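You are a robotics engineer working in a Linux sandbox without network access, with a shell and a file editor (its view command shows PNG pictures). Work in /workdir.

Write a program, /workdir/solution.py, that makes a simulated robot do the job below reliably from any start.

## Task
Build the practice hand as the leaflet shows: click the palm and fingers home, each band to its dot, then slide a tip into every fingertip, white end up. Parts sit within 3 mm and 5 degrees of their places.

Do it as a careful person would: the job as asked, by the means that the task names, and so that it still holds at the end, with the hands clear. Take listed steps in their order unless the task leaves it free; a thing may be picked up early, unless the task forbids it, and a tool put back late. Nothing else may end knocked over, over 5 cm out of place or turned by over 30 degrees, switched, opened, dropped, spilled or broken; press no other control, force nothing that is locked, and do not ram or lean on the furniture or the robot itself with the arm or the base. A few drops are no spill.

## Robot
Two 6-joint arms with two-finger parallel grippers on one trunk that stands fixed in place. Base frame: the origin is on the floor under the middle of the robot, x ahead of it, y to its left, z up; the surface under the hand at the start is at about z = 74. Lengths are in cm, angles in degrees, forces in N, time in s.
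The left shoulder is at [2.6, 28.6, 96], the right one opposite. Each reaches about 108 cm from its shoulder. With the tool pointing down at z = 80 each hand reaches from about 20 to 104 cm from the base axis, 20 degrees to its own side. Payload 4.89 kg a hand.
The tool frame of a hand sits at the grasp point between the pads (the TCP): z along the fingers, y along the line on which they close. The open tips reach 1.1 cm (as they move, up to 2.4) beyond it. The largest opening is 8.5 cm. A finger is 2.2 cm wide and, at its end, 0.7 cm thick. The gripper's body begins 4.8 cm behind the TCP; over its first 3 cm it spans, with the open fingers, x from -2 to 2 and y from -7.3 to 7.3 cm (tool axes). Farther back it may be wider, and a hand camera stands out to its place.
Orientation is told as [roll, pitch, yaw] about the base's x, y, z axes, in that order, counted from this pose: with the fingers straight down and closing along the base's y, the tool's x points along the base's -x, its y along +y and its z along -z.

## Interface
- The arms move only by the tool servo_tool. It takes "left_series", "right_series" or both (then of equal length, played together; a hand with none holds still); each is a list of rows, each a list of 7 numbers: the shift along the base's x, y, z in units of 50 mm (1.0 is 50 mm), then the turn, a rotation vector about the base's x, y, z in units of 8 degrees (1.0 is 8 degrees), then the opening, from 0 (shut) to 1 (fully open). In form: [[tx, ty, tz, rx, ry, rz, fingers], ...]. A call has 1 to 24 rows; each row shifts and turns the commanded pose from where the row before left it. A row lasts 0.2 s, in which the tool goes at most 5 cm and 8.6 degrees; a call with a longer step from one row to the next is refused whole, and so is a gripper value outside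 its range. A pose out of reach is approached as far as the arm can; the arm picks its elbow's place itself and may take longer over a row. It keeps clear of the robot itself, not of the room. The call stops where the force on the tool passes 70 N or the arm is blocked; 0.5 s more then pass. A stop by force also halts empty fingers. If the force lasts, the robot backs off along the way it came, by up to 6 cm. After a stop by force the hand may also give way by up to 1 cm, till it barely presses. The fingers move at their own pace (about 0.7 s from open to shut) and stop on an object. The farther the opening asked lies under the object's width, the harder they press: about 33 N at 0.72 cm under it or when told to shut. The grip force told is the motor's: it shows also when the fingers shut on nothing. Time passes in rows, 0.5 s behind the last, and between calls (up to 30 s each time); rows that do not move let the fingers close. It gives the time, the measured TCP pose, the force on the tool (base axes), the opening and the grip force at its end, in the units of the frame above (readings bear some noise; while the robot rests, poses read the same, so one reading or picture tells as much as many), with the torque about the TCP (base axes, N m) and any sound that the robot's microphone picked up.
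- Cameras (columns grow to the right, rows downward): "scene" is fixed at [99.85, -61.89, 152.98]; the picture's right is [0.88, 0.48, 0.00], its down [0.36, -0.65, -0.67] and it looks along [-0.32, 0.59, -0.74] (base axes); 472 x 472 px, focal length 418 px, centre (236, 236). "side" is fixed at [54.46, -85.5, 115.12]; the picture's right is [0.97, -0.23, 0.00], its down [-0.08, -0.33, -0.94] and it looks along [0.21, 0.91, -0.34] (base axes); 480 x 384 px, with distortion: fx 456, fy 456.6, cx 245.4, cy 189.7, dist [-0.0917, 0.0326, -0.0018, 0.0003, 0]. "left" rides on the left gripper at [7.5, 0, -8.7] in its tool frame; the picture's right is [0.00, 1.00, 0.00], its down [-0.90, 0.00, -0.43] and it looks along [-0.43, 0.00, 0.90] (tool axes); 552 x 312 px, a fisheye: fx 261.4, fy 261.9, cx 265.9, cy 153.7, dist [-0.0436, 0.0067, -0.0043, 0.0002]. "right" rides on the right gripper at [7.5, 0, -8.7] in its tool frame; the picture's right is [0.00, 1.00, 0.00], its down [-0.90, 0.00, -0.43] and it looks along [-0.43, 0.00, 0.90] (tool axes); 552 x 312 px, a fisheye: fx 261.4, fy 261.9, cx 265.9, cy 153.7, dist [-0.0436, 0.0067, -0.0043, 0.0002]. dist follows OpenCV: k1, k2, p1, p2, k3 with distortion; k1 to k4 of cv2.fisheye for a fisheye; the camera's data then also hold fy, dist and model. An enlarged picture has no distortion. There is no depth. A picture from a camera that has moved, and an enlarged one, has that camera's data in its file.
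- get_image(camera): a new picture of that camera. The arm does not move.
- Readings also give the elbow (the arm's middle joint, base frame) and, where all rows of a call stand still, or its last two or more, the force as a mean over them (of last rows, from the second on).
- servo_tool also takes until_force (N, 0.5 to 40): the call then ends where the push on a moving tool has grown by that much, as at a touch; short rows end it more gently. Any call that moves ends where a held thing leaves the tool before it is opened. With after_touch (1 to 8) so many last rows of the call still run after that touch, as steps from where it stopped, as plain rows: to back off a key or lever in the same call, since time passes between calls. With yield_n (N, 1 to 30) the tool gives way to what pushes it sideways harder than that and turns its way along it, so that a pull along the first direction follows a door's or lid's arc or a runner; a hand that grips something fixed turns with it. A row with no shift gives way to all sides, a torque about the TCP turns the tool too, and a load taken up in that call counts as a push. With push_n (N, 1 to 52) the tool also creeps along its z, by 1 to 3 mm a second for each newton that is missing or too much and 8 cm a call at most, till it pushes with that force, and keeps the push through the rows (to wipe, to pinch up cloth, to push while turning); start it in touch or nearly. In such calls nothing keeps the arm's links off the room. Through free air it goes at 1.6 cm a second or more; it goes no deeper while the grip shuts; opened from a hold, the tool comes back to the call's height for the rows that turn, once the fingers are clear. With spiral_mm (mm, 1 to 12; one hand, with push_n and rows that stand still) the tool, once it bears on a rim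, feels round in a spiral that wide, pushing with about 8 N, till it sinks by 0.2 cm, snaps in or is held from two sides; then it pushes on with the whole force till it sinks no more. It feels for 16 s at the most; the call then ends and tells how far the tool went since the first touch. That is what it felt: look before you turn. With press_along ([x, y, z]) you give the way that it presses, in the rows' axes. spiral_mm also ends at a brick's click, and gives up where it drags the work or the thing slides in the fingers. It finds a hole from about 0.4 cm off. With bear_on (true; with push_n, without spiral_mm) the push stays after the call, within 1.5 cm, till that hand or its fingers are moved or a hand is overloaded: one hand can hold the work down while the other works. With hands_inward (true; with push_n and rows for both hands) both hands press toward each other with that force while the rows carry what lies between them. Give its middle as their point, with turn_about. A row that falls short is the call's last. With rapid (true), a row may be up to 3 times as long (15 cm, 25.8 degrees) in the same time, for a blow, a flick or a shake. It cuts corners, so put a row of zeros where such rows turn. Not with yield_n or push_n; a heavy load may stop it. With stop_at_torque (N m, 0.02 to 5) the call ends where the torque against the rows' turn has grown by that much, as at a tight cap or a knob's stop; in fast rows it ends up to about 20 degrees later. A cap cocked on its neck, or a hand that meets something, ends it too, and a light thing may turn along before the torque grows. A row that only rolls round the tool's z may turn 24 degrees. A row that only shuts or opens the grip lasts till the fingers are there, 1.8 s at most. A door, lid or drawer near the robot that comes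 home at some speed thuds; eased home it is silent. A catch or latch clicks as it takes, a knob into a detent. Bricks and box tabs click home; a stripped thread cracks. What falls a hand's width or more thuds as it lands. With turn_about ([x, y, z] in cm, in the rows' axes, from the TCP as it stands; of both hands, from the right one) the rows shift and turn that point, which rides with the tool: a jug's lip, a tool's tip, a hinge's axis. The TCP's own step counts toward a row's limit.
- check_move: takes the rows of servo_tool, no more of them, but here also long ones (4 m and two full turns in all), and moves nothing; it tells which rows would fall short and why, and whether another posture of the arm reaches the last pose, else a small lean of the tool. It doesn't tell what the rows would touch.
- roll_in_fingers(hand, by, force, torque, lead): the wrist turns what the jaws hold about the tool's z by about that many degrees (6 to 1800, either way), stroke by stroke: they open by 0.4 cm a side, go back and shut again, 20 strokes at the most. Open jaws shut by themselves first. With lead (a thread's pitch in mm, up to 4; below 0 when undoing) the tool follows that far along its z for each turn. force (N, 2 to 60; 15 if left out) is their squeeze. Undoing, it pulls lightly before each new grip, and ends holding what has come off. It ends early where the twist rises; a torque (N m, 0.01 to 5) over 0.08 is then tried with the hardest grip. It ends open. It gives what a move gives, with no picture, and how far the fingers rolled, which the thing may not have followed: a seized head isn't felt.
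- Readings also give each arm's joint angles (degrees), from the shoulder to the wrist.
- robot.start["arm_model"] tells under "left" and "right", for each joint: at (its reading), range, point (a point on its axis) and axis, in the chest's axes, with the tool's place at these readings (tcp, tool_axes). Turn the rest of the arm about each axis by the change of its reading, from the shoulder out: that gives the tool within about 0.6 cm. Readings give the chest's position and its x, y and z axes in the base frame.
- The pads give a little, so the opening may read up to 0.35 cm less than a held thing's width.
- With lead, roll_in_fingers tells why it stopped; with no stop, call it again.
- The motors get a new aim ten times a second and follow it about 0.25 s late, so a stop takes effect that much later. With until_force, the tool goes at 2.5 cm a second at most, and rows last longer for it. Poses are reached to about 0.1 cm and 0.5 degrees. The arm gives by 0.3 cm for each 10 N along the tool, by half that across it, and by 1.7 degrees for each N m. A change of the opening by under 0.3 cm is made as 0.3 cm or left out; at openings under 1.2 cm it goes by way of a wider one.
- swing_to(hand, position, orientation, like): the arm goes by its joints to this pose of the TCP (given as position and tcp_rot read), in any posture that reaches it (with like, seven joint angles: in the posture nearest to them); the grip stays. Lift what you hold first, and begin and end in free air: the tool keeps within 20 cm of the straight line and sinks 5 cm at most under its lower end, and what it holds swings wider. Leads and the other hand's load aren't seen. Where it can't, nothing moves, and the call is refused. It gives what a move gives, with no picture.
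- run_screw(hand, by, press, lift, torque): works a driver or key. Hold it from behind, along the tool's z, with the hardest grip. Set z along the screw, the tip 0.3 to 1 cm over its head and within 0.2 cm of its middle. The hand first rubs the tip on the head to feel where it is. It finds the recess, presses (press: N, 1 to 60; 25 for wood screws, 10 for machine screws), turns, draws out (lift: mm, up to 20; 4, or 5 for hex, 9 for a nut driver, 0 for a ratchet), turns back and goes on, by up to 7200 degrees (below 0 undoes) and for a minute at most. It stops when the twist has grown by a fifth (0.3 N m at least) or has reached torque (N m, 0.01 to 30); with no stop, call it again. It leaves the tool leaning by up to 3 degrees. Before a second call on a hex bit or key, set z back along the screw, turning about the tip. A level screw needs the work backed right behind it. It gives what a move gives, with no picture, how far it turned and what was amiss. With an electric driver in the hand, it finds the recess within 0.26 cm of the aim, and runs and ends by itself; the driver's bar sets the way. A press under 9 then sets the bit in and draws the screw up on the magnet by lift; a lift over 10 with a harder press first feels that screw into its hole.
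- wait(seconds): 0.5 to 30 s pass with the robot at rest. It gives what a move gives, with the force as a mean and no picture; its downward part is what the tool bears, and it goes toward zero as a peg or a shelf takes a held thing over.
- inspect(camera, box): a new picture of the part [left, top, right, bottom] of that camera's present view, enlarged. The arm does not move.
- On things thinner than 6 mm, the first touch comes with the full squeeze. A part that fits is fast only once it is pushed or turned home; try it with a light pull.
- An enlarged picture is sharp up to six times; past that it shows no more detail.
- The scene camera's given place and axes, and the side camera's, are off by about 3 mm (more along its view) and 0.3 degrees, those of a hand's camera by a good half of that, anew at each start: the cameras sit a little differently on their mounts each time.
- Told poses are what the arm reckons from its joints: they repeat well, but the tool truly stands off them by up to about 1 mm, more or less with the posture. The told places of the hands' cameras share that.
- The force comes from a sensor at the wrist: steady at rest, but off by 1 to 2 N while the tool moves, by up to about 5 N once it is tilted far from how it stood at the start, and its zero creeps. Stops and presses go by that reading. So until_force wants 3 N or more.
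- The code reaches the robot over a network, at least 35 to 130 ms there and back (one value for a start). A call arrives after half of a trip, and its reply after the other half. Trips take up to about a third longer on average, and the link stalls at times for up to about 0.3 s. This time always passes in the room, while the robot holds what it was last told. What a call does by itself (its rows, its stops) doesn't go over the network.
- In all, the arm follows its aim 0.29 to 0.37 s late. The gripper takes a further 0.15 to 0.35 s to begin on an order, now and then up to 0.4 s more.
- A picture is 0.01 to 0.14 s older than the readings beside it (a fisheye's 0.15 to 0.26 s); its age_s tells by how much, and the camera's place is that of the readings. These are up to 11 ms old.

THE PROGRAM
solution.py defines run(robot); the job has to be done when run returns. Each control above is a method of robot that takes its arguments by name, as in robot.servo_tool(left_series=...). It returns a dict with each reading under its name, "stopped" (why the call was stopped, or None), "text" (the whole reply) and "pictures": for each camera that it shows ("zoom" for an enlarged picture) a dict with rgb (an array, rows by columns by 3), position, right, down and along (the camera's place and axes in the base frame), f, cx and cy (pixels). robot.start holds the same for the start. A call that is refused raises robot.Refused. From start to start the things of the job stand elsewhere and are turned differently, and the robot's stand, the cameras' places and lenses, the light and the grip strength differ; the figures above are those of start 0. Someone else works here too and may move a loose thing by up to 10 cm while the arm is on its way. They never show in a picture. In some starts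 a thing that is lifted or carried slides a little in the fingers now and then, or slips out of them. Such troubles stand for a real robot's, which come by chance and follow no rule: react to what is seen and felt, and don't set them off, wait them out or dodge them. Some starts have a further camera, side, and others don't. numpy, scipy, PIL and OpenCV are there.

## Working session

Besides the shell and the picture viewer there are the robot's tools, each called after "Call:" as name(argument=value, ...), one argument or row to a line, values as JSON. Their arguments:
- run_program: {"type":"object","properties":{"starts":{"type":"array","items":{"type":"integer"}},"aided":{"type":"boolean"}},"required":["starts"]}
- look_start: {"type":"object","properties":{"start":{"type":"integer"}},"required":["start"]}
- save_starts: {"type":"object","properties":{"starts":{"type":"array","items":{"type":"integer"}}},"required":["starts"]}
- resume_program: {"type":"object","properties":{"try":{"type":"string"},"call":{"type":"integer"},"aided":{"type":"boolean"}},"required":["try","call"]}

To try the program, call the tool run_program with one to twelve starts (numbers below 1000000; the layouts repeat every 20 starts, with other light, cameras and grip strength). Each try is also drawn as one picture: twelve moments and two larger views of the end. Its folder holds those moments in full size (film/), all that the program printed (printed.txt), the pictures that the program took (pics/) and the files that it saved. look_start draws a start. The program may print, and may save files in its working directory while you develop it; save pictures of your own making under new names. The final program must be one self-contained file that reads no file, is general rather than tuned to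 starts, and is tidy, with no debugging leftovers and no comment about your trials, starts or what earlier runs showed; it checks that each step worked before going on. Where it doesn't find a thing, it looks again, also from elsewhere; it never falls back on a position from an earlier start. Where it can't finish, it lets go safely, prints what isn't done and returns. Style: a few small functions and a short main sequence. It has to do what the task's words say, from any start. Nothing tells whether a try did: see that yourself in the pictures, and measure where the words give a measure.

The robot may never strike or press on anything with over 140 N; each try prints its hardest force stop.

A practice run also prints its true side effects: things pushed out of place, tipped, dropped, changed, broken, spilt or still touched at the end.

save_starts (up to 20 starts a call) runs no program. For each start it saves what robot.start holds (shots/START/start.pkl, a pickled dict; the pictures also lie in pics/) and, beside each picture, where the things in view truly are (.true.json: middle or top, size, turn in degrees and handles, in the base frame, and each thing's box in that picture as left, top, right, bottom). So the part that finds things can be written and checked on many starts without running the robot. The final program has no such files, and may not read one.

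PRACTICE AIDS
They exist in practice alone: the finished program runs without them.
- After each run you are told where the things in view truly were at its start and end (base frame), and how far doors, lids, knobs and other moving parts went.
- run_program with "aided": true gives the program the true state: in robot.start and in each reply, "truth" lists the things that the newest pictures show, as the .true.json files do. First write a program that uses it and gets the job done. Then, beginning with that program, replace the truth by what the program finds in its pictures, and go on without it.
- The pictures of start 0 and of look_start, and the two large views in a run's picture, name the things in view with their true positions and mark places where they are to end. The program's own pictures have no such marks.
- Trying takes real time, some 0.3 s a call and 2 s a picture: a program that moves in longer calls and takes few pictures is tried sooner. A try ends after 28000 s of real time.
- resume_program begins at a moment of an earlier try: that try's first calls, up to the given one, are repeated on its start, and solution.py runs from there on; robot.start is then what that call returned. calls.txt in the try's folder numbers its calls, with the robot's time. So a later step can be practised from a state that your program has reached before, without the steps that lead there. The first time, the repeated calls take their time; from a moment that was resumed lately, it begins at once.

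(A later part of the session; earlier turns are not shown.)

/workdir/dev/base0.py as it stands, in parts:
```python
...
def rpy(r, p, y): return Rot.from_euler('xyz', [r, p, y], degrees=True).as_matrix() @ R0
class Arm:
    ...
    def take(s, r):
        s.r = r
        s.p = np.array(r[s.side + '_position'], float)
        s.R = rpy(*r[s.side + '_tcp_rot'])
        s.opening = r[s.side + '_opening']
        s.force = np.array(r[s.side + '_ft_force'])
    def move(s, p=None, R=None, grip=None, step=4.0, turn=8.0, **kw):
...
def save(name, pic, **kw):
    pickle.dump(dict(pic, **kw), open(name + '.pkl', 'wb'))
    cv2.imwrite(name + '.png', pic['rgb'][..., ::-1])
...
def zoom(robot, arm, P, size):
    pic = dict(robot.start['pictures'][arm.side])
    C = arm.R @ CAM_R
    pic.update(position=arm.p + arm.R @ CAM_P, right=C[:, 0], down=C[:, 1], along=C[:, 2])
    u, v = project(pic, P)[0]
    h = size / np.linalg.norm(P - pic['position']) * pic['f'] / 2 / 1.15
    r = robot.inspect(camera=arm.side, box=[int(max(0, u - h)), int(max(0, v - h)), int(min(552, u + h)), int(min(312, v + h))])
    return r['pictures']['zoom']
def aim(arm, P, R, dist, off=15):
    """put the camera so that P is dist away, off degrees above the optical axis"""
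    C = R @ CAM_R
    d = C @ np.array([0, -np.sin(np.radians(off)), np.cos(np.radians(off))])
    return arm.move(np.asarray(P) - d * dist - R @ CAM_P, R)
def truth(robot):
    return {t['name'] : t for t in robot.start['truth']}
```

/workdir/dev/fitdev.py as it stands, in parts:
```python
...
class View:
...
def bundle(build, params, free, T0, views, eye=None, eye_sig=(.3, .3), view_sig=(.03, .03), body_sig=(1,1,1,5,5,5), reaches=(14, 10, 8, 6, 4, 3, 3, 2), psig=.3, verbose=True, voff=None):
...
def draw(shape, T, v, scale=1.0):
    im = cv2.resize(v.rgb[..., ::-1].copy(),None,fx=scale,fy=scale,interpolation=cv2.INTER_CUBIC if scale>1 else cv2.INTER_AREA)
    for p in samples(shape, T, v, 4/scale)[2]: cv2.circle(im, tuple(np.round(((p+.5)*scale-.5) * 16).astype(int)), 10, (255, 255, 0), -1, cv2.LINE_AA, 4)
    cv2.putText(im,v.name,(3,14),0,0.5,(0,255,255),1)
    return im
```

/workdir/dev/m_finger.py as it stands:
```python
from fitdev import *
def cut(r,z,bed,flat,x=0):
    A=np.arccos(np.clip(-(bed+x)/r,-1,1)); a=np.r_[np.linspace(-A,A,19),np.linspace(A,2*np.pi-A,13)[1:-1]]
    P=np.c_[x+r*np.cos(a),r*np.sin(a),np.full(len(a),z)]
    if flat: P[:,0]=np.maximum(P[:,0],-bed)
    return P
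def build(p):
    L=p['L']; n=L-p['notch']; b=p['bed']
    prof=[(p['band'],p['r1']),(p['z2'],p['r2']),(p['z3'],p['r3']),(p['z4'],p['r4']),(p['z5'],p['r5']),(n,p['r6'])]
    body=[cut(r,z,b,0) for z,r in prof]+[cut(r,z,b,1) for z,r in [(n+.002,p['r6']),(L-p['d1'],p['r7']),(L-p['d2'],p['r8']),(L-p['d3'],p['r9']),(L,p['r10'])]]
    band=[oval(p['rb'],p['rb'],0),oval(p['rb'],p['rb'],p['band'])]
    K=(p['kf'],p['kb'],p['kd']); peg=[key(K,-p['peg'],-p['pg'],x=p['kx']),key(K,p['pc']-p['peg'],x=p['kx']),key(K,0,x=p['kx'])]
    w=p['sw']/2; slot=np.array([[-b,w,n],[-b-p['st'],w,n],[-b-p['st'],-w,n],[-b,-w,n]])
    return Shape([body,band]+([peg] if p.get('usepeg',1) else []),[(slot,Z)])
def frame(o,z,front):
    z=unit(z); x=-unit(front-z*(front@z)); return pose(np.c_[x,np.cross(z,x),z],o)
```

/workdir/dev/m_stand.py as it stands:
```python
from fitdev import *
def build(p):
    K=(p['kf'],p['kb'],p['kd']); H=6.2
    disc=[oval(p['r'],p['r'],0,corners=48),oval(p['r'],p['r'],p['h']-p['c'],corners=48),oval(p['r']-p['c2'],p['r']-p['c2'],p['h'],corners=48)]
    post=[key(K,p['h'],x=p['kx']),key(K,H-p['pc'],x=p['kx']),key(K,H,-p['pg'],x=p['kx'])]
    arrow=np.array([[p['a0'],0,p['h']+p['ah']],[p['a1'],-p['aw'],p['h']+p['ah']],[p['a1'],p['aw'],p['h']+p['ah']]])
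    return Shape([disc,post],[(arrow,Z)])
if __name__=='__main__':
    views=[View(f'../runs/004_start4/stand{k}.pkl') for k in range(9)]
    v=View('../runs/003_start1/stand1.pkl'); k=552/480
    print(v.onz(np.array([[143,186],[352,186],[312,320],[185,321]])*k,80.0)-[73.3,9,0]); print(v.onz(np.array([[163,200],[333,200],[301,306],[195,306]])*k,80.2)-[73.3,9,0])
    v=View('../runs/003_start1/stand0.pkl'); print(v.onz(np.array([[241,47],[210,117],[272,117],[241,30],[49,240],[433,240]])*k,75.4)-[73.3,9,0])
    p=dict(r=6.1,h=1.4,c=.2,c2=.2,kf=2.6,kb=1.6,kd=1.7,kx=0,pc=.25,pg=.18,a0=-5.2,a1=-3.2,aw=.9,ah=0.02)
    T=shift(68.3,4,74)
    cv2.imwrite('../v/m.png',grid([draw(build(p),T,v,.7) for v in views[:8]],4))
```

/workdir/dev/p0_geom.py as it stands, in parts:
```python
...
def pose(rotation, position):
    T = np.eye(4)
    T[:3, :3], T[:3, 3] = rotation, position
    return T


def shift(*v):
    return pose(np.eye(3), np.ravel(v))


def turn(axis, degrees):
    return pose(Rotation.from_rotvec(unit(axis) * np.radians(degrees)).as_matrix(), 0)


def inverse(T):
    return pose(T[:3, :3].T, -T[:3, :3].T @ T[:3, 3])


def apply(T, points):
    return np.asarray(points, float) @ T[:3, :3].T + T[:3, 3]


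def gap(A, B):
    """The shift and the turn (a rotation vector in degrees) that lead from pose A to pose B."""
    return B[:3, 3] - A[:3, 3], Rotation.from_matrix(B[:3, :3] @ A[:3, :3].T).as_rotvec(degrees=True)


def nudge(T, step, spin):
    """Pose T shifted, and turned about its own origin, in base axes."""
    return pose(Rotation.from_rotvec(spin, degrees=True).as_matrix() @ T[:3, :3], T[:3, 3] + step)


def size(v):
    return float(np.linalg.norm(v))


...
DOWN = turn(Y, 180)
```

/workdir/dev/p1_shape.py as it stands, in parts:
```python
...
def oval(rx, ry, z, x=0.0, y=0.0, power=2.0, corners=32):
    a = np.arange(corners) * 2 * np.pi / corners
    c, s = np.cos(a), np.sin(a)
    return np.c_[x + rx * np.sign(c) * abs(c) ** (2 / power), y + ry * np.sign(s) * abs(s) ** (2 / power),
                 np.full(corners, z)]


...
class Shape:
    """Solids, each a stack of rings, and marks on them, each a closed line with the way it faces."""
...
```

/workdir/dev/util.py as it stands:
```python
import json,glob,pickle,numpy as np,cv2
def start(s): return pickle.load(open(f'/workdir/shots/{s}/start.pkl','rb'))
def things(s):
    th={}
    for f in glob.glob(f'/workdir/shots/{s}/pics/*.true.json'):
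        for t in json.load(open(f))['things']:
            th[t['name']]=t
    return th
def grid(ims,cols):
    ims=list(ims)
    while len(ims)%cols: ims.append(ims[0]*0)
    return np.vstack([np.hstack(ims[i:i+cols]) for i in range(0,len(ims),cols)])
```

View /workdir/v/m.png

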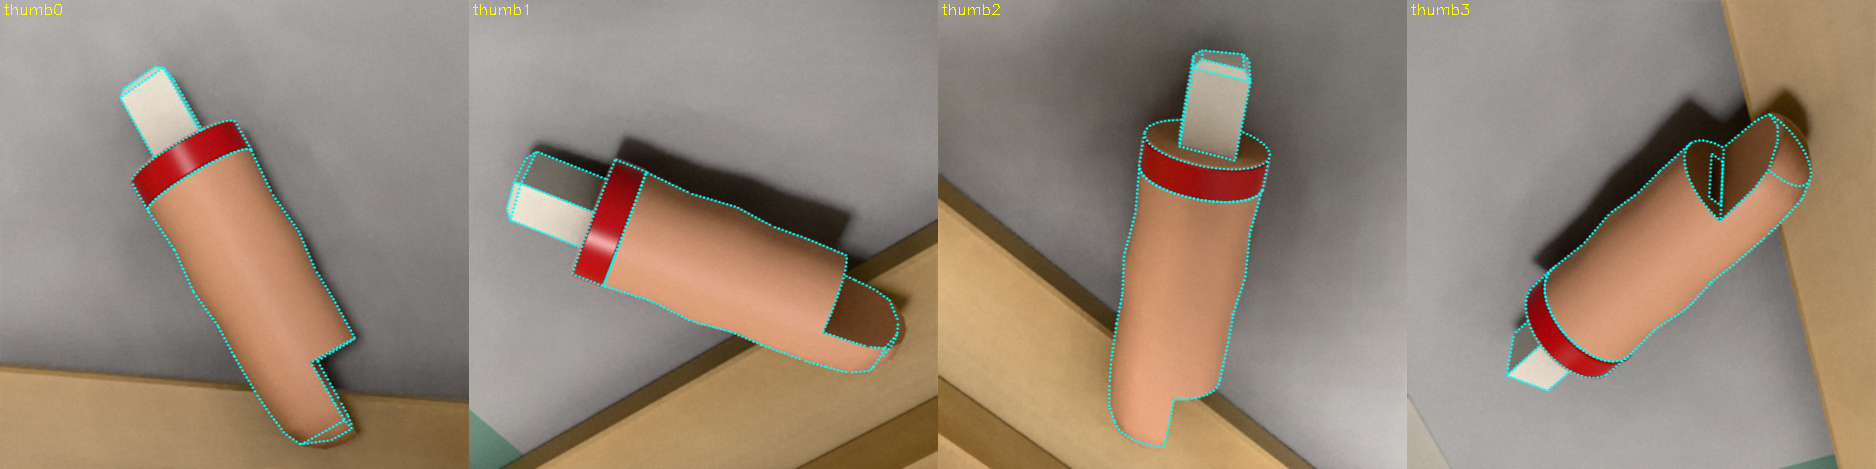

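```bash
cd /workdir/dev; python3 - <<'EOF'
from m_finger import *
eye=pickle.load(open('eye4L.pkl','rb'))
views=[View(f'../runs/004_start4/thumb{k}.pkl') for k in range(4)]
p,T=pickle.load(open('thumbfit.pkl','rb'))
p.update(L=5.8,notch=1.5,d1=.9,d2=.5,d3=.2,r7=.95,r8=.85,r9=.6,r10=.25,peg=1.4)
o=bundle(build,p,[k for k in p if k not in('z5',)],T,views,eye=eye,eye_sig=(0,0),reaches=(6,6,4,4,3,3,2,2),psig=.1)
ims=[draw(o['shape'],o['T'],views[3],.8)]
for n,L,r,xy in (('index',7.4,.9,(56.9,22.6)),('middle',8.2,.9,(57.3,27.6)),('ring',7.6,.87,(58.6,42.5)),('little',6.0,.85,(57.7,32.6))):
    q=dict(o['params']); s=r/1.02
    for k in q:
        if k[0]=='r': q[k]*=s
    for k in ('z2','z3','z4','z5'): q[k]*=L/5.8
    q.update(L=L,usepeg=0)
    vs=[View(f'../runs/004_start4/{n}{k}.pkl') for k in range(3)]
    T=shift(*xy,76.4)@turn(Z,-5)
    f=bundle(build,q,[],T,vs,eye=eye,eye_sig=(0,0),body_sig=(.3,.3,.1,.5,.5,2),reaches=(10,8,6),verbose=False)
    f=bundle(build,q,[k for k in q if k[0] in 'rb' or k in('L','notch','sw','st','z2','z3','z4')],f['T'],vs,eye=eye,eye_sig=(0,0),body_sig=(.3,.3,.1,.5,.5,2),reaches=(6,4,4,3,3,2,2),psig=.1)
    if n in('index','middle','little'): ims.append(draw(f['shape'],f['T'],vs[0],.8))
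cv2.imwrite('../v/m.png',grid(ims,4))
def cuff(p):
    K=(p['kf'],p['kb'],p['kd']); H=2.2
    return Shape([[oval(p['a']-p['c'],p['b']-p['c'],0),oval(p['a'],p['b'],p['c']),oval(p['a'],p['b'],H-p['c']),oval(p['a']-p['c'],p['b']-p['c'],H)]],[(key(K,H,x=p['kx']),Z),(key(K,H-p['g'],-p['g'],x=p['kx']),Z)])
vs=[View(f'../runs/004_start4/cuff{k}.pkl') for k in range(3)]
p=dict(a=2.3,b=3.,c=.15,kf=3.1,kb=1.85,kd=2.0,kx=0,g=.05)
f=bundle(cuff,p,[],shift(75.7,47,74)@turn(Z,161+90),vs,eye=eye,eye_sig=(0,0),body_sig=(.3,.3,.1,.5,.5,2),reaches=(14,10,8,6),verbose=False)
f=bundle(cuff,p,list(p),f['T'],vs,eye=eye,eye_sig=(0,0),body_sig=(.3,.3,.03,.5,.5,2),reaches=(6,4,4,3,3,2,2),psig=.1)
cv2.imwrite('../v/m.png',grid(ims+[draw(f['shape'],f['T'],v,.8) for v in vs[:2]],3))
EOF
```

```text
med res px 0.233 found 0.98 pos [48.797 28.329 75.011] rot [-81.892   2.445 -59.605] eye [ 0.  0.  0. -0.  0. -0.]
{'L': 5.757, 'notch': 1.476, 'bed': 0.171, 'band': 0.565, 'rb': 1.042, 'r1': 1.037, 'z2': 1.417, 'r2': 0.98, 'z3': 2.261, 'r3': 1.052, 'z4': 2.948, 'r4': 0.972, 'r5': 0.997, 'r6': 0.984, 'd1': 0.861, 'r7': 0.937, 'd2': 0.527, 'r8': 0.852, 'd3': 0.233, 'r9': 0.681, 'r10': 0.323, 'kf': 1.103, 'kb': 0.657, 'kd': 0.91, 'kx': 0.001, 'peg': 1.427, 'pg': 0.122, 'pc': 0.124, 'sw': 1.151, 'st': 0.255}
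med res px 0.353 found 0.99 pos [56.901 22.58  76.397] rot [ 0.044 -0.021 -4.711] eye [-0. -0. -0.  0. -0. -0.]
{'L': 7.318, 'notch': 1.472, 'bed': 0.179, 'band': 0.586, 'rb': 0.949, 'r1': 0.939, 'z2': 1.8, 'r2': 0.868, 'z3': 2.896, 'r3': 0.936, 'z4': 3.767, 'r4': 0.863, 'r5': 0.882, 'r6': 0.872, 'r7': 0.831, 'r8': 0.763, 'r9': 0.615, 'r10': 0.295, 'sw': 1.15, 'st': 0.242}
med res px 0.362 found 0.96 pos [57.311 27.546 76.309] rot [ 0.005  0.081 -4.749] eye [-0.  0.  0. -0. -0. -0.]
{'L': 8.181, 'notch': 1.457, 'bed': 0.177, 'band': 0.626, 'rb': 0.919, 'r1': 0.918, 'z2': 2.015, 'r2': 0.871, 'z3': 3.233, 'r3': 0.933, 'z4': 4.179, 'r4': 0.869, 'r5': 0.881, 'r6': 0.869, 'r7': 0.827, 'r8': 0.765, 'r9': 0.621, 'r10': 0.326, 'sw': 1.147, 'st': 0.246}
med res px 0.348 found 0.97 pos [58.518 42.521 76.307] rot [ 0.027 -0.028 -4.614] eye [-0.  0.  0. -0. -0. -0.]
{'L': 7.6, 'notch': 1.46, 'bed': 0.173, 'band': 0.632, 'rb': 0.896, 'r1': 0.891, 'z2': 1.871, 'r2': 0.851, 'z3': 2.987, 'r3': 0.905, 'z4': 3.876, 'r4': 0.846, 'r5': 0.852, 'r6': 0.848, 'r7': 0.805, 'r8': 0.74, 'r9': 0.611, 'r10': 0.307, 'sw': 1.149, 'st': 0.244}
med res px 0.37 found 0.98 pos [57.692 32.546 76.324] rot [ 0.016  0.022 -4.543] eye [ 0. -0. -0.  0.  0. -0.]
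{'L': 5.989, 'notch': 1.459, 'bed': 0.178, 'band': 0.628, 'rb': 0.866, 'r1': 0.863, 'z2': 1.48, 'r2': 0.827, 'z3': 2.366, 'r3': 0.878, 'z4': 3.053, 'r4': 0.814, 'r5': 0.836, 'r6': 0.82, 'r7': 0.783, 'r8': 0.724, 'r9': 0.591, 'r10': 0.304, 'sw': 1.146, 'st': 0.239}
med res px 0.171 found 0.95 pos [75.628 47.011 73.981] rot [  -0.08     0.043 -108.788] eye [-0. -0. -0.  0. -0. -0.]
{'a': 2.303, 'b': 3.002, 'c': 0.15, 'kf': 3.038, 'kb': 1.805, 'kd': 1.975, 'kx': 0.0, 'g': 0.049}
```

View /workdir/v/m.png

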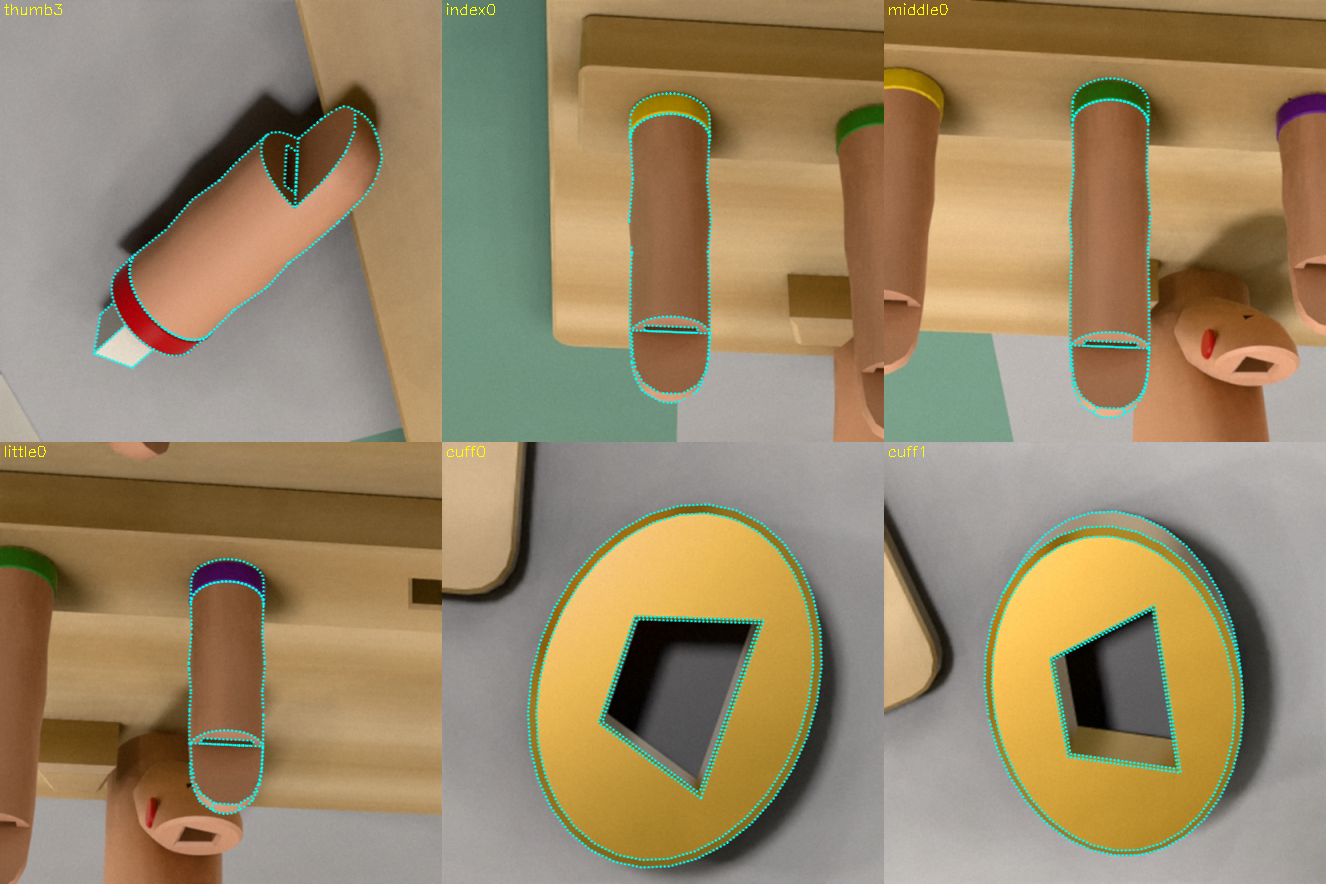

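```bash
cd /workdir/dev; python3 - <<'EOF'
from fitdev import *
from util import *
np.set_printoptions(precision=3,suppress=True,linewidth=160)
from base0 import rpy
for s in range(8):
    d=start(s); out=[]
    for side in ('left','right'):
        p=d['pictures'][side]; T=pose(rpy(*d[side+'_tcp_rot']),d[side+'_position'])
        M=inverse(T)@pose(np.array([p['right'],p['down'],p['along']]).T,p['position'])
        out+= [M[:3,3],M[:3,2],p['f'],p['cx'],p['cy'],p['rgb'].shape[:2]]
    print(s,*out)
eye=pickle.load(open('eye4L.pkl','rb'))
for k in range(4):
    v=View(f'../runs/004_start4/stand{k}.pkl'); T=pose(v.d['R'],v.d['p'])
    print((inverse(T)@v.told)[:3,3],(inverse(T)@v.told@eye)[:3,3],(inverse(T)@v.told@eye)[:3,2], v.f)
EOF
```

```text
0 [ 7.5   -0.047 -8.7  ] [-0.43  -0.001  0.903] 261.4 265.9 153.7 (312, 552) [ 7.6   -0.037 -8.71 ] [-0.431 -0.001  0.902] 261.4 265.9 153.7 (312, 552)
1 [ 7.495 -0.03  -8.683] [-0.429 -0.002  0.903] 261.4 265.9 153.7 (312, 552) [ 7.55 -0.03 -8.76] [-0.43  -0.002  0.903] 261.4 265.9 153.7 (312, 552)
2 [ 7.465 -0.06  -8.653] [-0.429  0.002  0.903] 261.4 265.9 153.7 (312, 552) [ 7.565 -0.078 -8.767] [-0.43   0.002  0.903] 261.4 265.9 153.7 (312, 552)
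3 [ 7.51 -0.04 -8.71] [-0.429 -0.001  0.903] 261.4 265.9 153.7 (312, 552) [ 7.56  0.05 -8.77] [-0.429 -0.001  0.903] 261.4 265.9 153.7 (312, 552)
4 [ 7.5  -0.02 -8.7 ] [-0.429 -0.     0.903] 261.4 265.9 153.7 (312, 552) [ 7.57 -0.01 -8.73] [-0.428 -0.001  0.904] 261.4 265.9 153.7 (312, 552)
5 [ 7.48   0.013 -8.68 ] [-0.43  -0.001  0.903] 261.4 265.9 153.7 (312, 552) [ 7.47  -0.057 -8.74 ] [-0.429 -0.     0.903] 261.4 265.9 153.7 (312, 552)
6 [ 7.49 -0.01 -8.66] [-0.428 -0.001  0.904] 261.4 265.9 153.7 (312, 552) [ 7.555  0.073 -8.723] [-0.43  -0.001  0.903] 261.4 265.9 153.7 (312, 552)
7 [ 7.47  0.01 -8.68] [-0.43  -0.001  0.903] 261.4 265.9 153.7 (312, 552) [ 7.42 -0.06 -8.74] [-0.43  -0.001  0.903] 261.4 265.9 153.7 (312, 552)
[ 7.51 -0.04 -8.69] [ 7.68  -0.079 -8.628] [-0.427 -0.002  0.904] 1152.8
[ 7.541 -0.045 -8.71 ] [ 7.711 -0.084 -8.648] [-0.428 -0.001  0.904] 1152.8
[ 7.473  0.009 -8.69 ] [ 7.643 -0.03  -8.628] [-0.427 -0.005  0.904] 1155.3
[ 7.476  0.02  -8.69 ] [ 7.645 -0.019 -8.628] [-0.429 -0.003  0.903] 1154.1
```

```bash
cd /workdir; cat > dev/e1.py <<'EOF'
def run(robot):
    L, Rr = Arm(robot, 'left'), Arm(robot, 'right')
    T = truth(robot)
    Rr.move([50,-45,105])
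    S=np.array(T['hand stand']['centre'])
    L.move([60,10,100], rpy(0,0,0))
    aim(L,S,rpy(0,0,0),22,12)
    c=np.zeros(3)
    for k,d in enumerate([(0,0,0),(0,0,0),(.02,0,0),(.02,0,0),(.02,0,0),(.02,0,0),(0,.03,0),(0,.03,0),(0,.03,0),(0,-.03,0),(0,-.03,0),(0,0,.05),(0,0,.05),(1,1,0),(-1,-1,0),(0,0,3),(0,0,-3),(-.05,0,0)]):
        c+=d
        L.take(robot.servo_tool(left_series=[[*(np.array(d)/5).tolist(),0,0,0,1]]))
        L.take(robot.wait(seconds=0.5))
        save(f's{k}', zoom(robot,L,S,11), p=L.p, R=L.R, c=c.copy())
EOF
cat dev/base0.py dev/e1.py > solution.py
```

```text
(no output)
```

Call:
run_program(
  starts=[4],
  aided=true,
)

```text
start 4: the program ran to its end; ended at 43 s after 57 calls; force stops 0; side effects: none; picture: runs/005_start4/film.png
truly, at the start (base frame, cm): hand stand middle [68.3, 4.0, 77.1], turned -90.0 degrees; gold wrist cuff middle [75.7, 47.0, 75.1], turned 161.0 degrees; long french tip middle [63.8, -14.7, 77.0], turned -72.0 degrees; long french tip middle [65.4, -19.5, 77.0], turned -72.0 degrees; long french tip middle [67.1, -24.2, 77.0], turned -72.0 degrees; long french tip middle [68.6, -29.0, 77.0], turned -72.0 degrees; long french tip middle [70.0, -33.8, 77.0], turned -72.0 degrees; practice palm middle [69.1, 30.7, 79.7], turned -14.0 degrees; practice thumb middle [50.7, 29.4, 75.3], turned -134.0 degrees; index finger middle [56.9, 22.6, 79.4], turned -95.0 degrees; middle finger middle [57.3, 27.6, 79.8], turned -95.0 degrees; ring finger middle [58.6, 42.5, 79.5], turned -95.0 degrees; little finger middle [57.7, 32.6, 78.7], turned -95.0 degrees; left practice hand parts board middle [63.2, 32.1, 75.3], turned -95.0 degrees; right practice hand parts board middle [67.0, -24.2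, 75.1], turned -72.0 degrees
truly, at the end (base frame, cm): hand stand middle [68.3, 4.0, 77.1], turned -90.0 degrees; gold wrist cuff middle [75.7, 47.0, 75.1], turned 161.0 degrees; long french tip middle [63.8, -14.7, 77.0], turned -72.0 degrees; long french tip middle [65.4, -19.5, 77.0], turned -72.0 degrees; long french tip middle [67.1, -24.2, 77.0], turned -72.0 degrees; long french tip middle [68.6, -29.0, 77.0], turned -72.0 degrees; long french tip middle [70.0, -33.8, 77.0], turned -72.0 degrees; practice palm middle [69.1, 30.7, 79.7], turned -14.0 degrees; practice thumb middle [50.7, 29.4, 75.3], turned -134.0 degrees; index finger middle [56.9, 22.6, 79.4], turned -95.0 degrees; middle finger middle [57.3, 27.6, 79.8], turned -95.0 degrees; ring finger middle [58.6, 42.5, 79.5], turned -95.0 degrees; little finger middle [57.7, 32.6, 78.7], turned -95.0 degrees; right practice hand parts board middle [67.0, -24.2, 75.1], turned -72.0 degrees; practice hand leaflet middle [101.9, 14.3, 87.3], turned -82.0 degrees; left practice hand parts board middle [63.2, 32.1, 75.3], turned -95.0 degrees
```

```bash
cd /workdir/dev; python3 - <<'EOF'
from m_stand import *
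np.set_printoptions(precision=3,suppress=True,linewidth=160)
eye=pickle.load(open('eye4L.pkl','rb'))
p=dict(r=6.2,h=1.6,c=.3,c2=.3,kf=2.82,kb=1.69,kd=1.81,kx=0,pc=.2,pg=.2,a0=-5.51,a1=-3.79,aw=.91,ah=0.02)
for k in range(18):
    v=View(f'../runs/005_start4/s{k}.pkl')
    o=bundle(build,p,[],shift(68.263,3.986,73.98),[v],eye=eye,eye_sig=(0,0),view_sig=(0,0),body_sig=(.3,.3,.3,0,0,0),reaches=(8,5,3,2,2),verbose=False)
    true=v.told[:3,3]-(o['T'][:3,3]-[68.263,3.986,73.98])
    row=np.array([v.d['p'],v.told[:3,3],true])-v.d['c']
    if k==0: r0=row
    print(v.d['c'],'tcp',(row-r0)[0],'cam',(row-r0)[1],'seen',(row-r0)[2])
EOF
```

```text
[0. 0. 0.] tcp [0. 0. 0.] cam [0. 0. 0.] seen [0. 0. 0.]
[0. 0. 0.] tcp [0. 0. 0.] cam [0. 0. 0.] seen [-0.001  0.001  0.   ]
[0.02 0.   0.  ] tcp [-0.02  0.    0.  ] cam [-0.02  0.    0.  ] seen [-0.02   0.001  0.001]
[0.04 0.   0.  ] tcp [-0.04  0.    0.  ] cam [-0.04  0.    0.  ] seen [-0.04   0.001  0.   ]
[0.06 0.   0.  ] tcp [-0.06  0.    0.  ] cam [-0.06  0.    0.  ] seen [-0.06   0.002  0.001]
[0.08 0.   0.  ] tcp [-0.08  0.    0.  ] cam [-0.08  0.    0.  ] seen [-0.079  0.002 -0.   ]
[0.08 0.03 0.  ] tcp [-0.08 -0.03  0.  ] cam [-0.08 -0.03  0.  ] seen [-0.079 -0.03   0.   ]
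[0.08 0.06 0.  ] tcp [-0.08 -0.06  0.  ] cam [-0.08 -0.06  0.  ] seen [-0.079 -0.061  0.   ]
[0.08 0.09 0.  ] tcp [-0.05  0.01 -0.02] cam [-0.07  0.03 -0.03] seen [-0.056  0.008 -0.02 ]
[0.08 0.06 0.  ] tcp [-0.06  0.03 -0.02] cam [-0.07  0.05 -0.03] seen [-0.058  0.037 -0.009]
[0.08 0.03 0.  ] tcp [-0.05  0.07 -0.01] cam [-0.07  0.09 -0.03] seen [-0.058  0.067 -0.019]
[0.08 0.03 0.05] tcp [-0.02  0.    0.03] cam [-0.02 -0.01  0.03] seen [-0.011 -0.005  0.068]
[0.08 0.03 0.1 ] tcp [-0.02  0.   -0.01] cam [-0.02 -0.01 -0.02] seen [-0.009 -0.003  0.019]
[1.08 1.03 0.1 ] tcp [-0.02 -0.    0.01] cam [-0.03 -0.01  0.01] seen [-0.017 -0.025  0.023]
[0.08 0.03 0.1 ] tcp [-0.02  0.01 -0.01] cam [-0.02  0.    0.  ] seen [-0.022  0.01   0.016]
[0.08 0.03 3.1 ] tcp [-0.06 -0.    0.02] cam [-0.06  0.   -0.01] seen [-0.051 -0.003  0.014]
[0.08 0.03 0.1 ] tcp [-0.06 -0.    0.05] cam [-0.11  0.    0.01] seen [-0.066 -0.013  0.025]
[0.03 0.03 0.1 ] tcp [-0.01 -0.    0.05] cam [-0.05  0.    0.01] seen [-0.015 -0.012  0.021]
```

```bash
cd /workdir/dev; cat > kin_t.py <<'EOF'
exec(open('p0_geom.py').read())
from util import *
np.set_printoptions(precision=1,suppress=True)
d=start(4); m=d['arm_model']['left']
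def fk(q):
    T=shift(0,0,96); pts=[]
    for a,a0,p,ax in zip(q,m['at'],m['point'],m['axis']):
        if size(ax)==0: continue
        pts.append(apply(T,p)); T=T@shift(p)@turn(ax,a-a0)@shift(-np.array(p))
    return T@pose(np.array(m['tool_axes']).T,m['tcp']),pts
for n,q in dict(palm5=[-26.2, 9.8, 0, 114.2, 126.4, 55.3, -86.1],palm6=[-24.4, 12.6, 0.0, 109.5, 120.6, 55.4, -93.3],cuff1=[-15.9,32.5,0,73,102.3,88.1,-44.9],cuff2=[-16.8, 32.9, 0.0, 72.8, 101.9, 84.3, -73.2],ring1=[-31.9,-0.1,0,122.7,125.5,70.1,-81.4],ok_cuff0=[-13.2,45.7,0,54.7,86,93.4,-12],ok_ring0=[-31.2,-8.6,0,155.9,182.7,70.9,-25]).items():
    T,p=fk(q); print(n,T[:3,3],'elbow',p[2],'w1',p[3],'w2',p[4],p[5])
print(m['tool_axes'])
EOF
python3 kin_t.py; cd ..; python3 -c "
import cv2,sys
sys.path.insert(0,'dev')
from util import *
ims=[cv2.resize(start(s)['pictures']['side']['rgb'][...,::-1],None,fx=1,fy=1) for s in (1,6,13)]
cv2.imwrite('v/m.png',grid(ims,3))"
```

```text
palm5 [63.4 39.9 96.5] elbow [ 12.8  44.6 137.9] w1 [ 42.   58.9 116. ] w2 [ 47.6  47.5 116. ] [ 59.4  47.  108.2]
palm6 [64.5 38.7 96.5] elbow [ 14.7  45.2 137.5] w1 [ 45.   58.9 116.6] w2 [ 50.2  47.3 116.6] [ 61.5  46.2 108.2]
cuff1 [76.5 47.3 96.7] elbow [ 28.2  47.6 131.8] w1 [ 64.5  57.9 121.4] w2 [ 68.   45.7 121.4] [ 77.1  48.  110.8]
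cuff2 [76.8 46.9 96.4] elbow [ 28.3  48.  131.7] w1 [ 64.4  58.9 121.1] w2 [ 68.1  46.8 121.1] [ 77.3  48.5 110.5]
ring1 [54.9 46.9 95.2] elbow [  6.3  41.4 138.5] w1 [ 34.3  58.8 117.4] w2 [ 41.1  48.  117.4] [ 51.7  50.7 108.5]
ok_cuff0 [79.5 46.9 92.7] elbow [ 35.8  48.3 125.7] w1 [ 73.3  57.1 118.6] w2 [ 76.2  44.7 118.6] [ 83.1  46.9 106.4]
ok_ring0 [48.  42.5 92.2] elbow [  0.9  38.1 138. ] w1 [ 19.   49.1 105. ] w2 [ 25.6  38.2 105. ] [ 39.   42.5 103.1]
[[-1.0, 0.0, 0.0002], [0.0, 1.0, -0.0001], [-0.0002, -0.0001, -1.0]]
```

View /workdir/v/m.png

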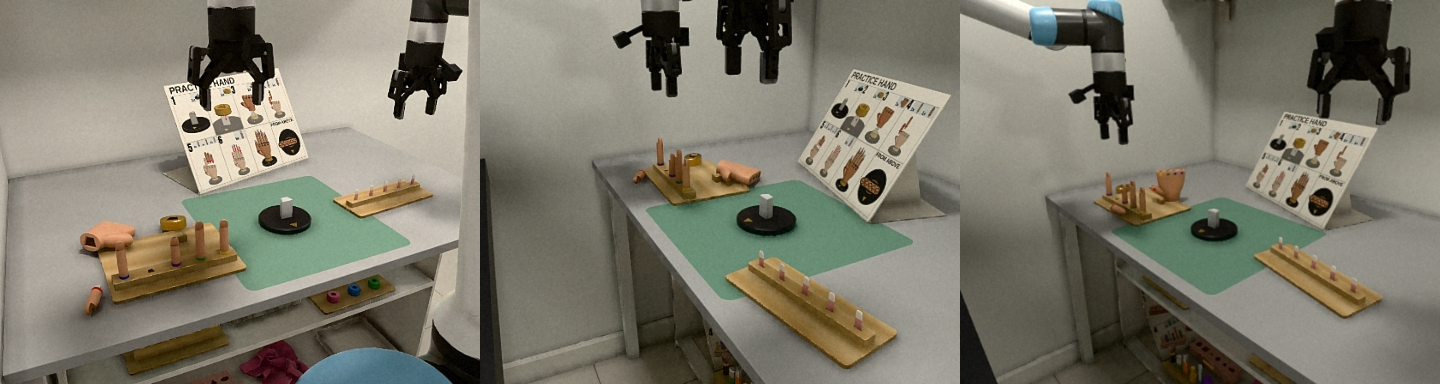

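```bash
cd /workdir/dev; cat > p2_view.py <<'EOF'

# ---------------------------------------------------------------- pictures


def camera_pose(picture):
    axes = np.array([picture["right"], picture["down"], picture["along"]]).T
    return pose(Rotation.from_matrix(axes).as_matrix(), picture["position"])


def fisheye_pixels(lens, points):
    """Where points, given in the camera's frame, show in its plain picture."""
    off = np.maximum(np.hypot(points[:, 0], points[:, 1]), 1e-9)
    t = np.arctan2(off, points[:, 2])
    bent = t * (1 + sum(k * t ** (2 * i + 2) for i, k in enumerate(lens["dist"])))
    return points[:, :2] * (bent / off)[:, None] * [lens["f"], lens["fy"]] + [lens["cx"], lens["cy"]]

EOF
cat > p3_arm.py <<'EOF'

# ---------------------------------------------------------------- arms

JOINT_LIMITS = np.array([[-100, 100], [-60, 100], [14, 160], [-60, 265], [22, 158], [-172, 172]])


class Trouble(Exception):
    """A step did not work."""


class Arm:
    def __init__(self, robot, side):
        self.robot, self.side = robot, side
        self.outward = 1 if side == "left" else -1
        model = robot.start["arm_model"][side]
        self.turning = [i for i, axis in enumerate(model["axis"]) if any(axis)]
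        self.chest = pose(np.array(robot.start["chest axes"]).T, robot.start["chest position"])
        self.home, self.pivots, self.axes = (np.array(model[k])[self.turning] for k in ("at", "point", "axis"))
        self.home_tool = pose(np.array(model["tool_axes"]).T, model["tcp"])
        self.note(robot.start)
        self.grip = self.opening
        self.lens = robot.start["pictures"][side]
        self.mount = inverse(self.tool) @ camera_pose(self.lens)

    def note(self, reply):
        rpy = Rotation.from_euler("xyz", reply[self.side + "_tcp_rot"], degrees=True)
        self.tool = pose(rpy.as_matrix(), reply[self.side + "_position"]) @ DOWN
        self.joints = np.array(reply[self.side + "_joint angles"])[self.turning]
        self.opening = reply[self.side + "_opening"]
        self.force = np.array(reply[self.side + "_ft_force"])
        self.reply = reply

    def chain(self, joints):
        """The tool's pose and each joint's place and axis at these joint angles."""
        T, places, axes = self.chest, [], []
        for change, pivot, axis in zip(np.radians(joints - self.home), self.pivots, self.axes):
            places.append(apply(T, pivot))
            axes.append(T[:3, :3] @ axis)
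            R = cv2.Rodrigues(axis * change)[0]
            T = T @ pose(R, pivot - R @ pivot)
        return T @ self.home_tool, np.array(places), np.array(axes)

    def posture(self, target):
        """Joint angles that give the target pose well within the joints' limits, or None."""
        joints = self.home.copy()
        for _ in range(50):
            T, places, axes = self.chain(joints)
            step, spin = gap(T, target)
            if size(step) < 0.02 and size(spin) < 0.05:
                joints[5] = (joints[5] + 180) % 360 - 180
                return joints if ((joints > JOINT_LIMITS[:, 0]) & (joints < JOINT_LIMITS[:, 1])).all() else None
            J = np.c_[np.radians(np.cross(axes, T[:3, 3] - places)), axes].T
            change = np.linalg.solve(J.T @ J + 1e-4 * np.eye(6), J.T @ np.r_[step, spin])
            joints[5] += change[5] / max(1, abs(change[5]) / 90)
            joints[:5] += change[:5] / max(1, abs(change[:5]).max() / 20)
        return None

    def waypoints(self, target, pace):
        """Poses on the straight way to the target; a wide turn goes the way that the joints allow."""
        step, spin = gap(self.tool, target)
        last = min(1.0, 0.4 / max(size(step), 1e-6), 1.5 / max(size(spin), 1e-6))
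        joints = self.posture(target) if size(spin) > 30 else None
        sweep = size(spin) if joints is None else 1.3 * max(size(spin), abs(joints - self.joints).max())
        rows = int(np.ceil(max(size(step) / pace, sweep / (2 * pace)) * (1 - last)))
        way = []
        for part in np.linspace(0, 1 - last, rows + 1)[1:]:
            T = nudge(self.tool, part * step, part * spin)
            if joints is not None:
                T[:3, :3] = self.chain(self.joints + part * (joints - self.joints))[0][:3, :3]
            way.append(T)
        return way + [target]

    def play(self, rows, **options):
        for i in range(0, len(rows), 24):
            self.note(self.robot.servo_tool(**{self.side + "_series": rows[i:i + 24]}, **options))
            if self.reply["stopped"]:
                break
        return self.reply["stopped"]

    def row(self, step=(0, 0, 0), spin=(0, 0, 0)):
        return [*(np.array(step) / 5).tolist(), *(np.array(spin) / 8).tolist(), float(np.clip(self.grip / 8.5, 0, 1))]

    def move(self, target, pace=4.0, **options):
        """Go straight to the target, pace cm a row; tells why the move was stopped, or None."""
        way = [self.tool] + self.waypoints(target, pace)
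        return self.play([self.row(*gap(a, b)) for a, b in zip(way, way[1:])], **options)

    def set_grip(self, opening):
        self.grip = opening
        self.play([self.row()] * 2)

    def rest(self):
        self.note(self.robot.wait(seconds=0.5))

    def picture(self, point, width):
        """An enlarged picture of about this width round a point."""
        centre = apply(inverse(self.tool @ self.mount), [point])
        u, v = fisheye_pixels(self.lens, centre)[0]
        half = max(22, np.arctan(width / 2 / size(centre)) * self.lens["f"])
        rows, columns = self.lens["rgb"].shape[:2]
        box = np.clip([u - half, v - half, u + half, v + half], 0, [columns, rows] * 2).astype(int)
        if min(box[2:] - box[:2]) < 16:
            raise Trouble("the place to look at is out of the camera's view")
        return self.robot.inspect(camera=self.side, box=box.tolist())["pictures"]["zoom"]

    def viewpoint(self, point, bearing, lean, distance):
        """The tool pose whose camera sees the point along a bearing, leaning from straight down."""
        T = turn(Z, bearing) @ turn(Y, 14 - lean) @ DOWN
        sight = (turn(Z, bearing) @ turn(Y, -lean))[:3, :3] @ -Z
        return pose(T[:3, :3], point - distance * sight - T[:3, :3] @ self.mount[:3, 3])

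EOF
cat > e1.py <<'EOF'
import pickle
def run(robot):
    L, Rr = Arm(robot, 'left'), Arm(robot, 'right')
    th = {}
    for t in robot.start['truth']: th.setdefault(t['name'], t)
    def upd(r):
        for t in r['truth']: th.setdefault(t['name'], t)
    out = {}
    def ok(a,T):
        q=a.posture(T)
        return q is not None and a.chain(q)[1][3][1] < S[1]+53.4
    def go(a,T):
        if a.tool[2,3]<90: a.move(pose(a.tool[:3,:3],np.r_[a.tool[:2,3],91]))
        s=a.move(pose(T[:3,:3],np.r_[T[:2,3],max(91,T[2,3])]))
        if T[2,3]<91: s=s or a.move(T)
        a.rest()
        if s or size(gap(a.tool,T)[0])>.3: print('MISS',s,gap(a.tool,T))
    def shot(a,name,P,cands,dist,width):
        for b,l in cands:
            T=a.viewpoint(np.array(P,float),b,l,dist)
            if S is None or ok(a,T):
                go(a,T); out[name]=dict(a.picture(P,width),tool=a.tool); upd(robot.wait(seconds=.5)); return
        print('no view',name)
    S=None
    Rr.move(pose(DOWN[:3,:3],[50,-42,104]))
    shot(L,'wide',[68,5,74],[(0,15)],46,62)
    S=np.array(th['hand stand']['centre'])
    for k,(b,l) in enumerate([(0,14),(-80,14),(80,14),(-45,50)]): shot(L,f'Lstand{k}',S,[(b,l)],25,13)
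    shot(L,'survey',S+[-2,30,-2],[(0,18)],42,50)
    for n in ('gold wrist cuff','practice palm','practice thumb'):
        if n not in th: print('unseen',n); continue
        P=th[n]['centre']; w=15 if 'palm' in n else 10
        shot(L,n.split()[-1]+'0',P,[(0,8),(45,14),(90,14),(90,25)],27,w)
        shot(L,n.split()[-1]+'1',P,[(-40,32),(0,36),(20,40)],29,w)
        shot(L,n.split()[-1]+'2',P,[(110,32),(90,35)],29,w)
    for n in ('index','ring'):
        shot(L,n,np.array(th[n+' finger']['centre'])+[0,0,.6],[(0,40),(30,40),(50,40)],27,11)
    go(L,pose(DOWN[:3,:3],[S[0]-12,S[1]+32,102]))
    for k,(b,l) in enumerate([(0,14),(-80,14),(80,14),(45,50)]): shot(Rr,f'Rstand{k}',S,[(b,l)],25,13)
    shot(Rr,'tips',S+[-5,-29,-2],[(0,30)],36,36)
    P=th['long french tip']['centre']
    shot(Rr,'tip0',P,[(0,50)],22,6); shot(Rr,'tip1',P,[(75,25)],22,6)
    pickle.dump((out,th),open('data.pkl','wb'))
EOF
cat p0_geom.py p1_shape.py p2_view.py p3_arm.py e1.py > ../solution.py
```

```text
(no output)
```

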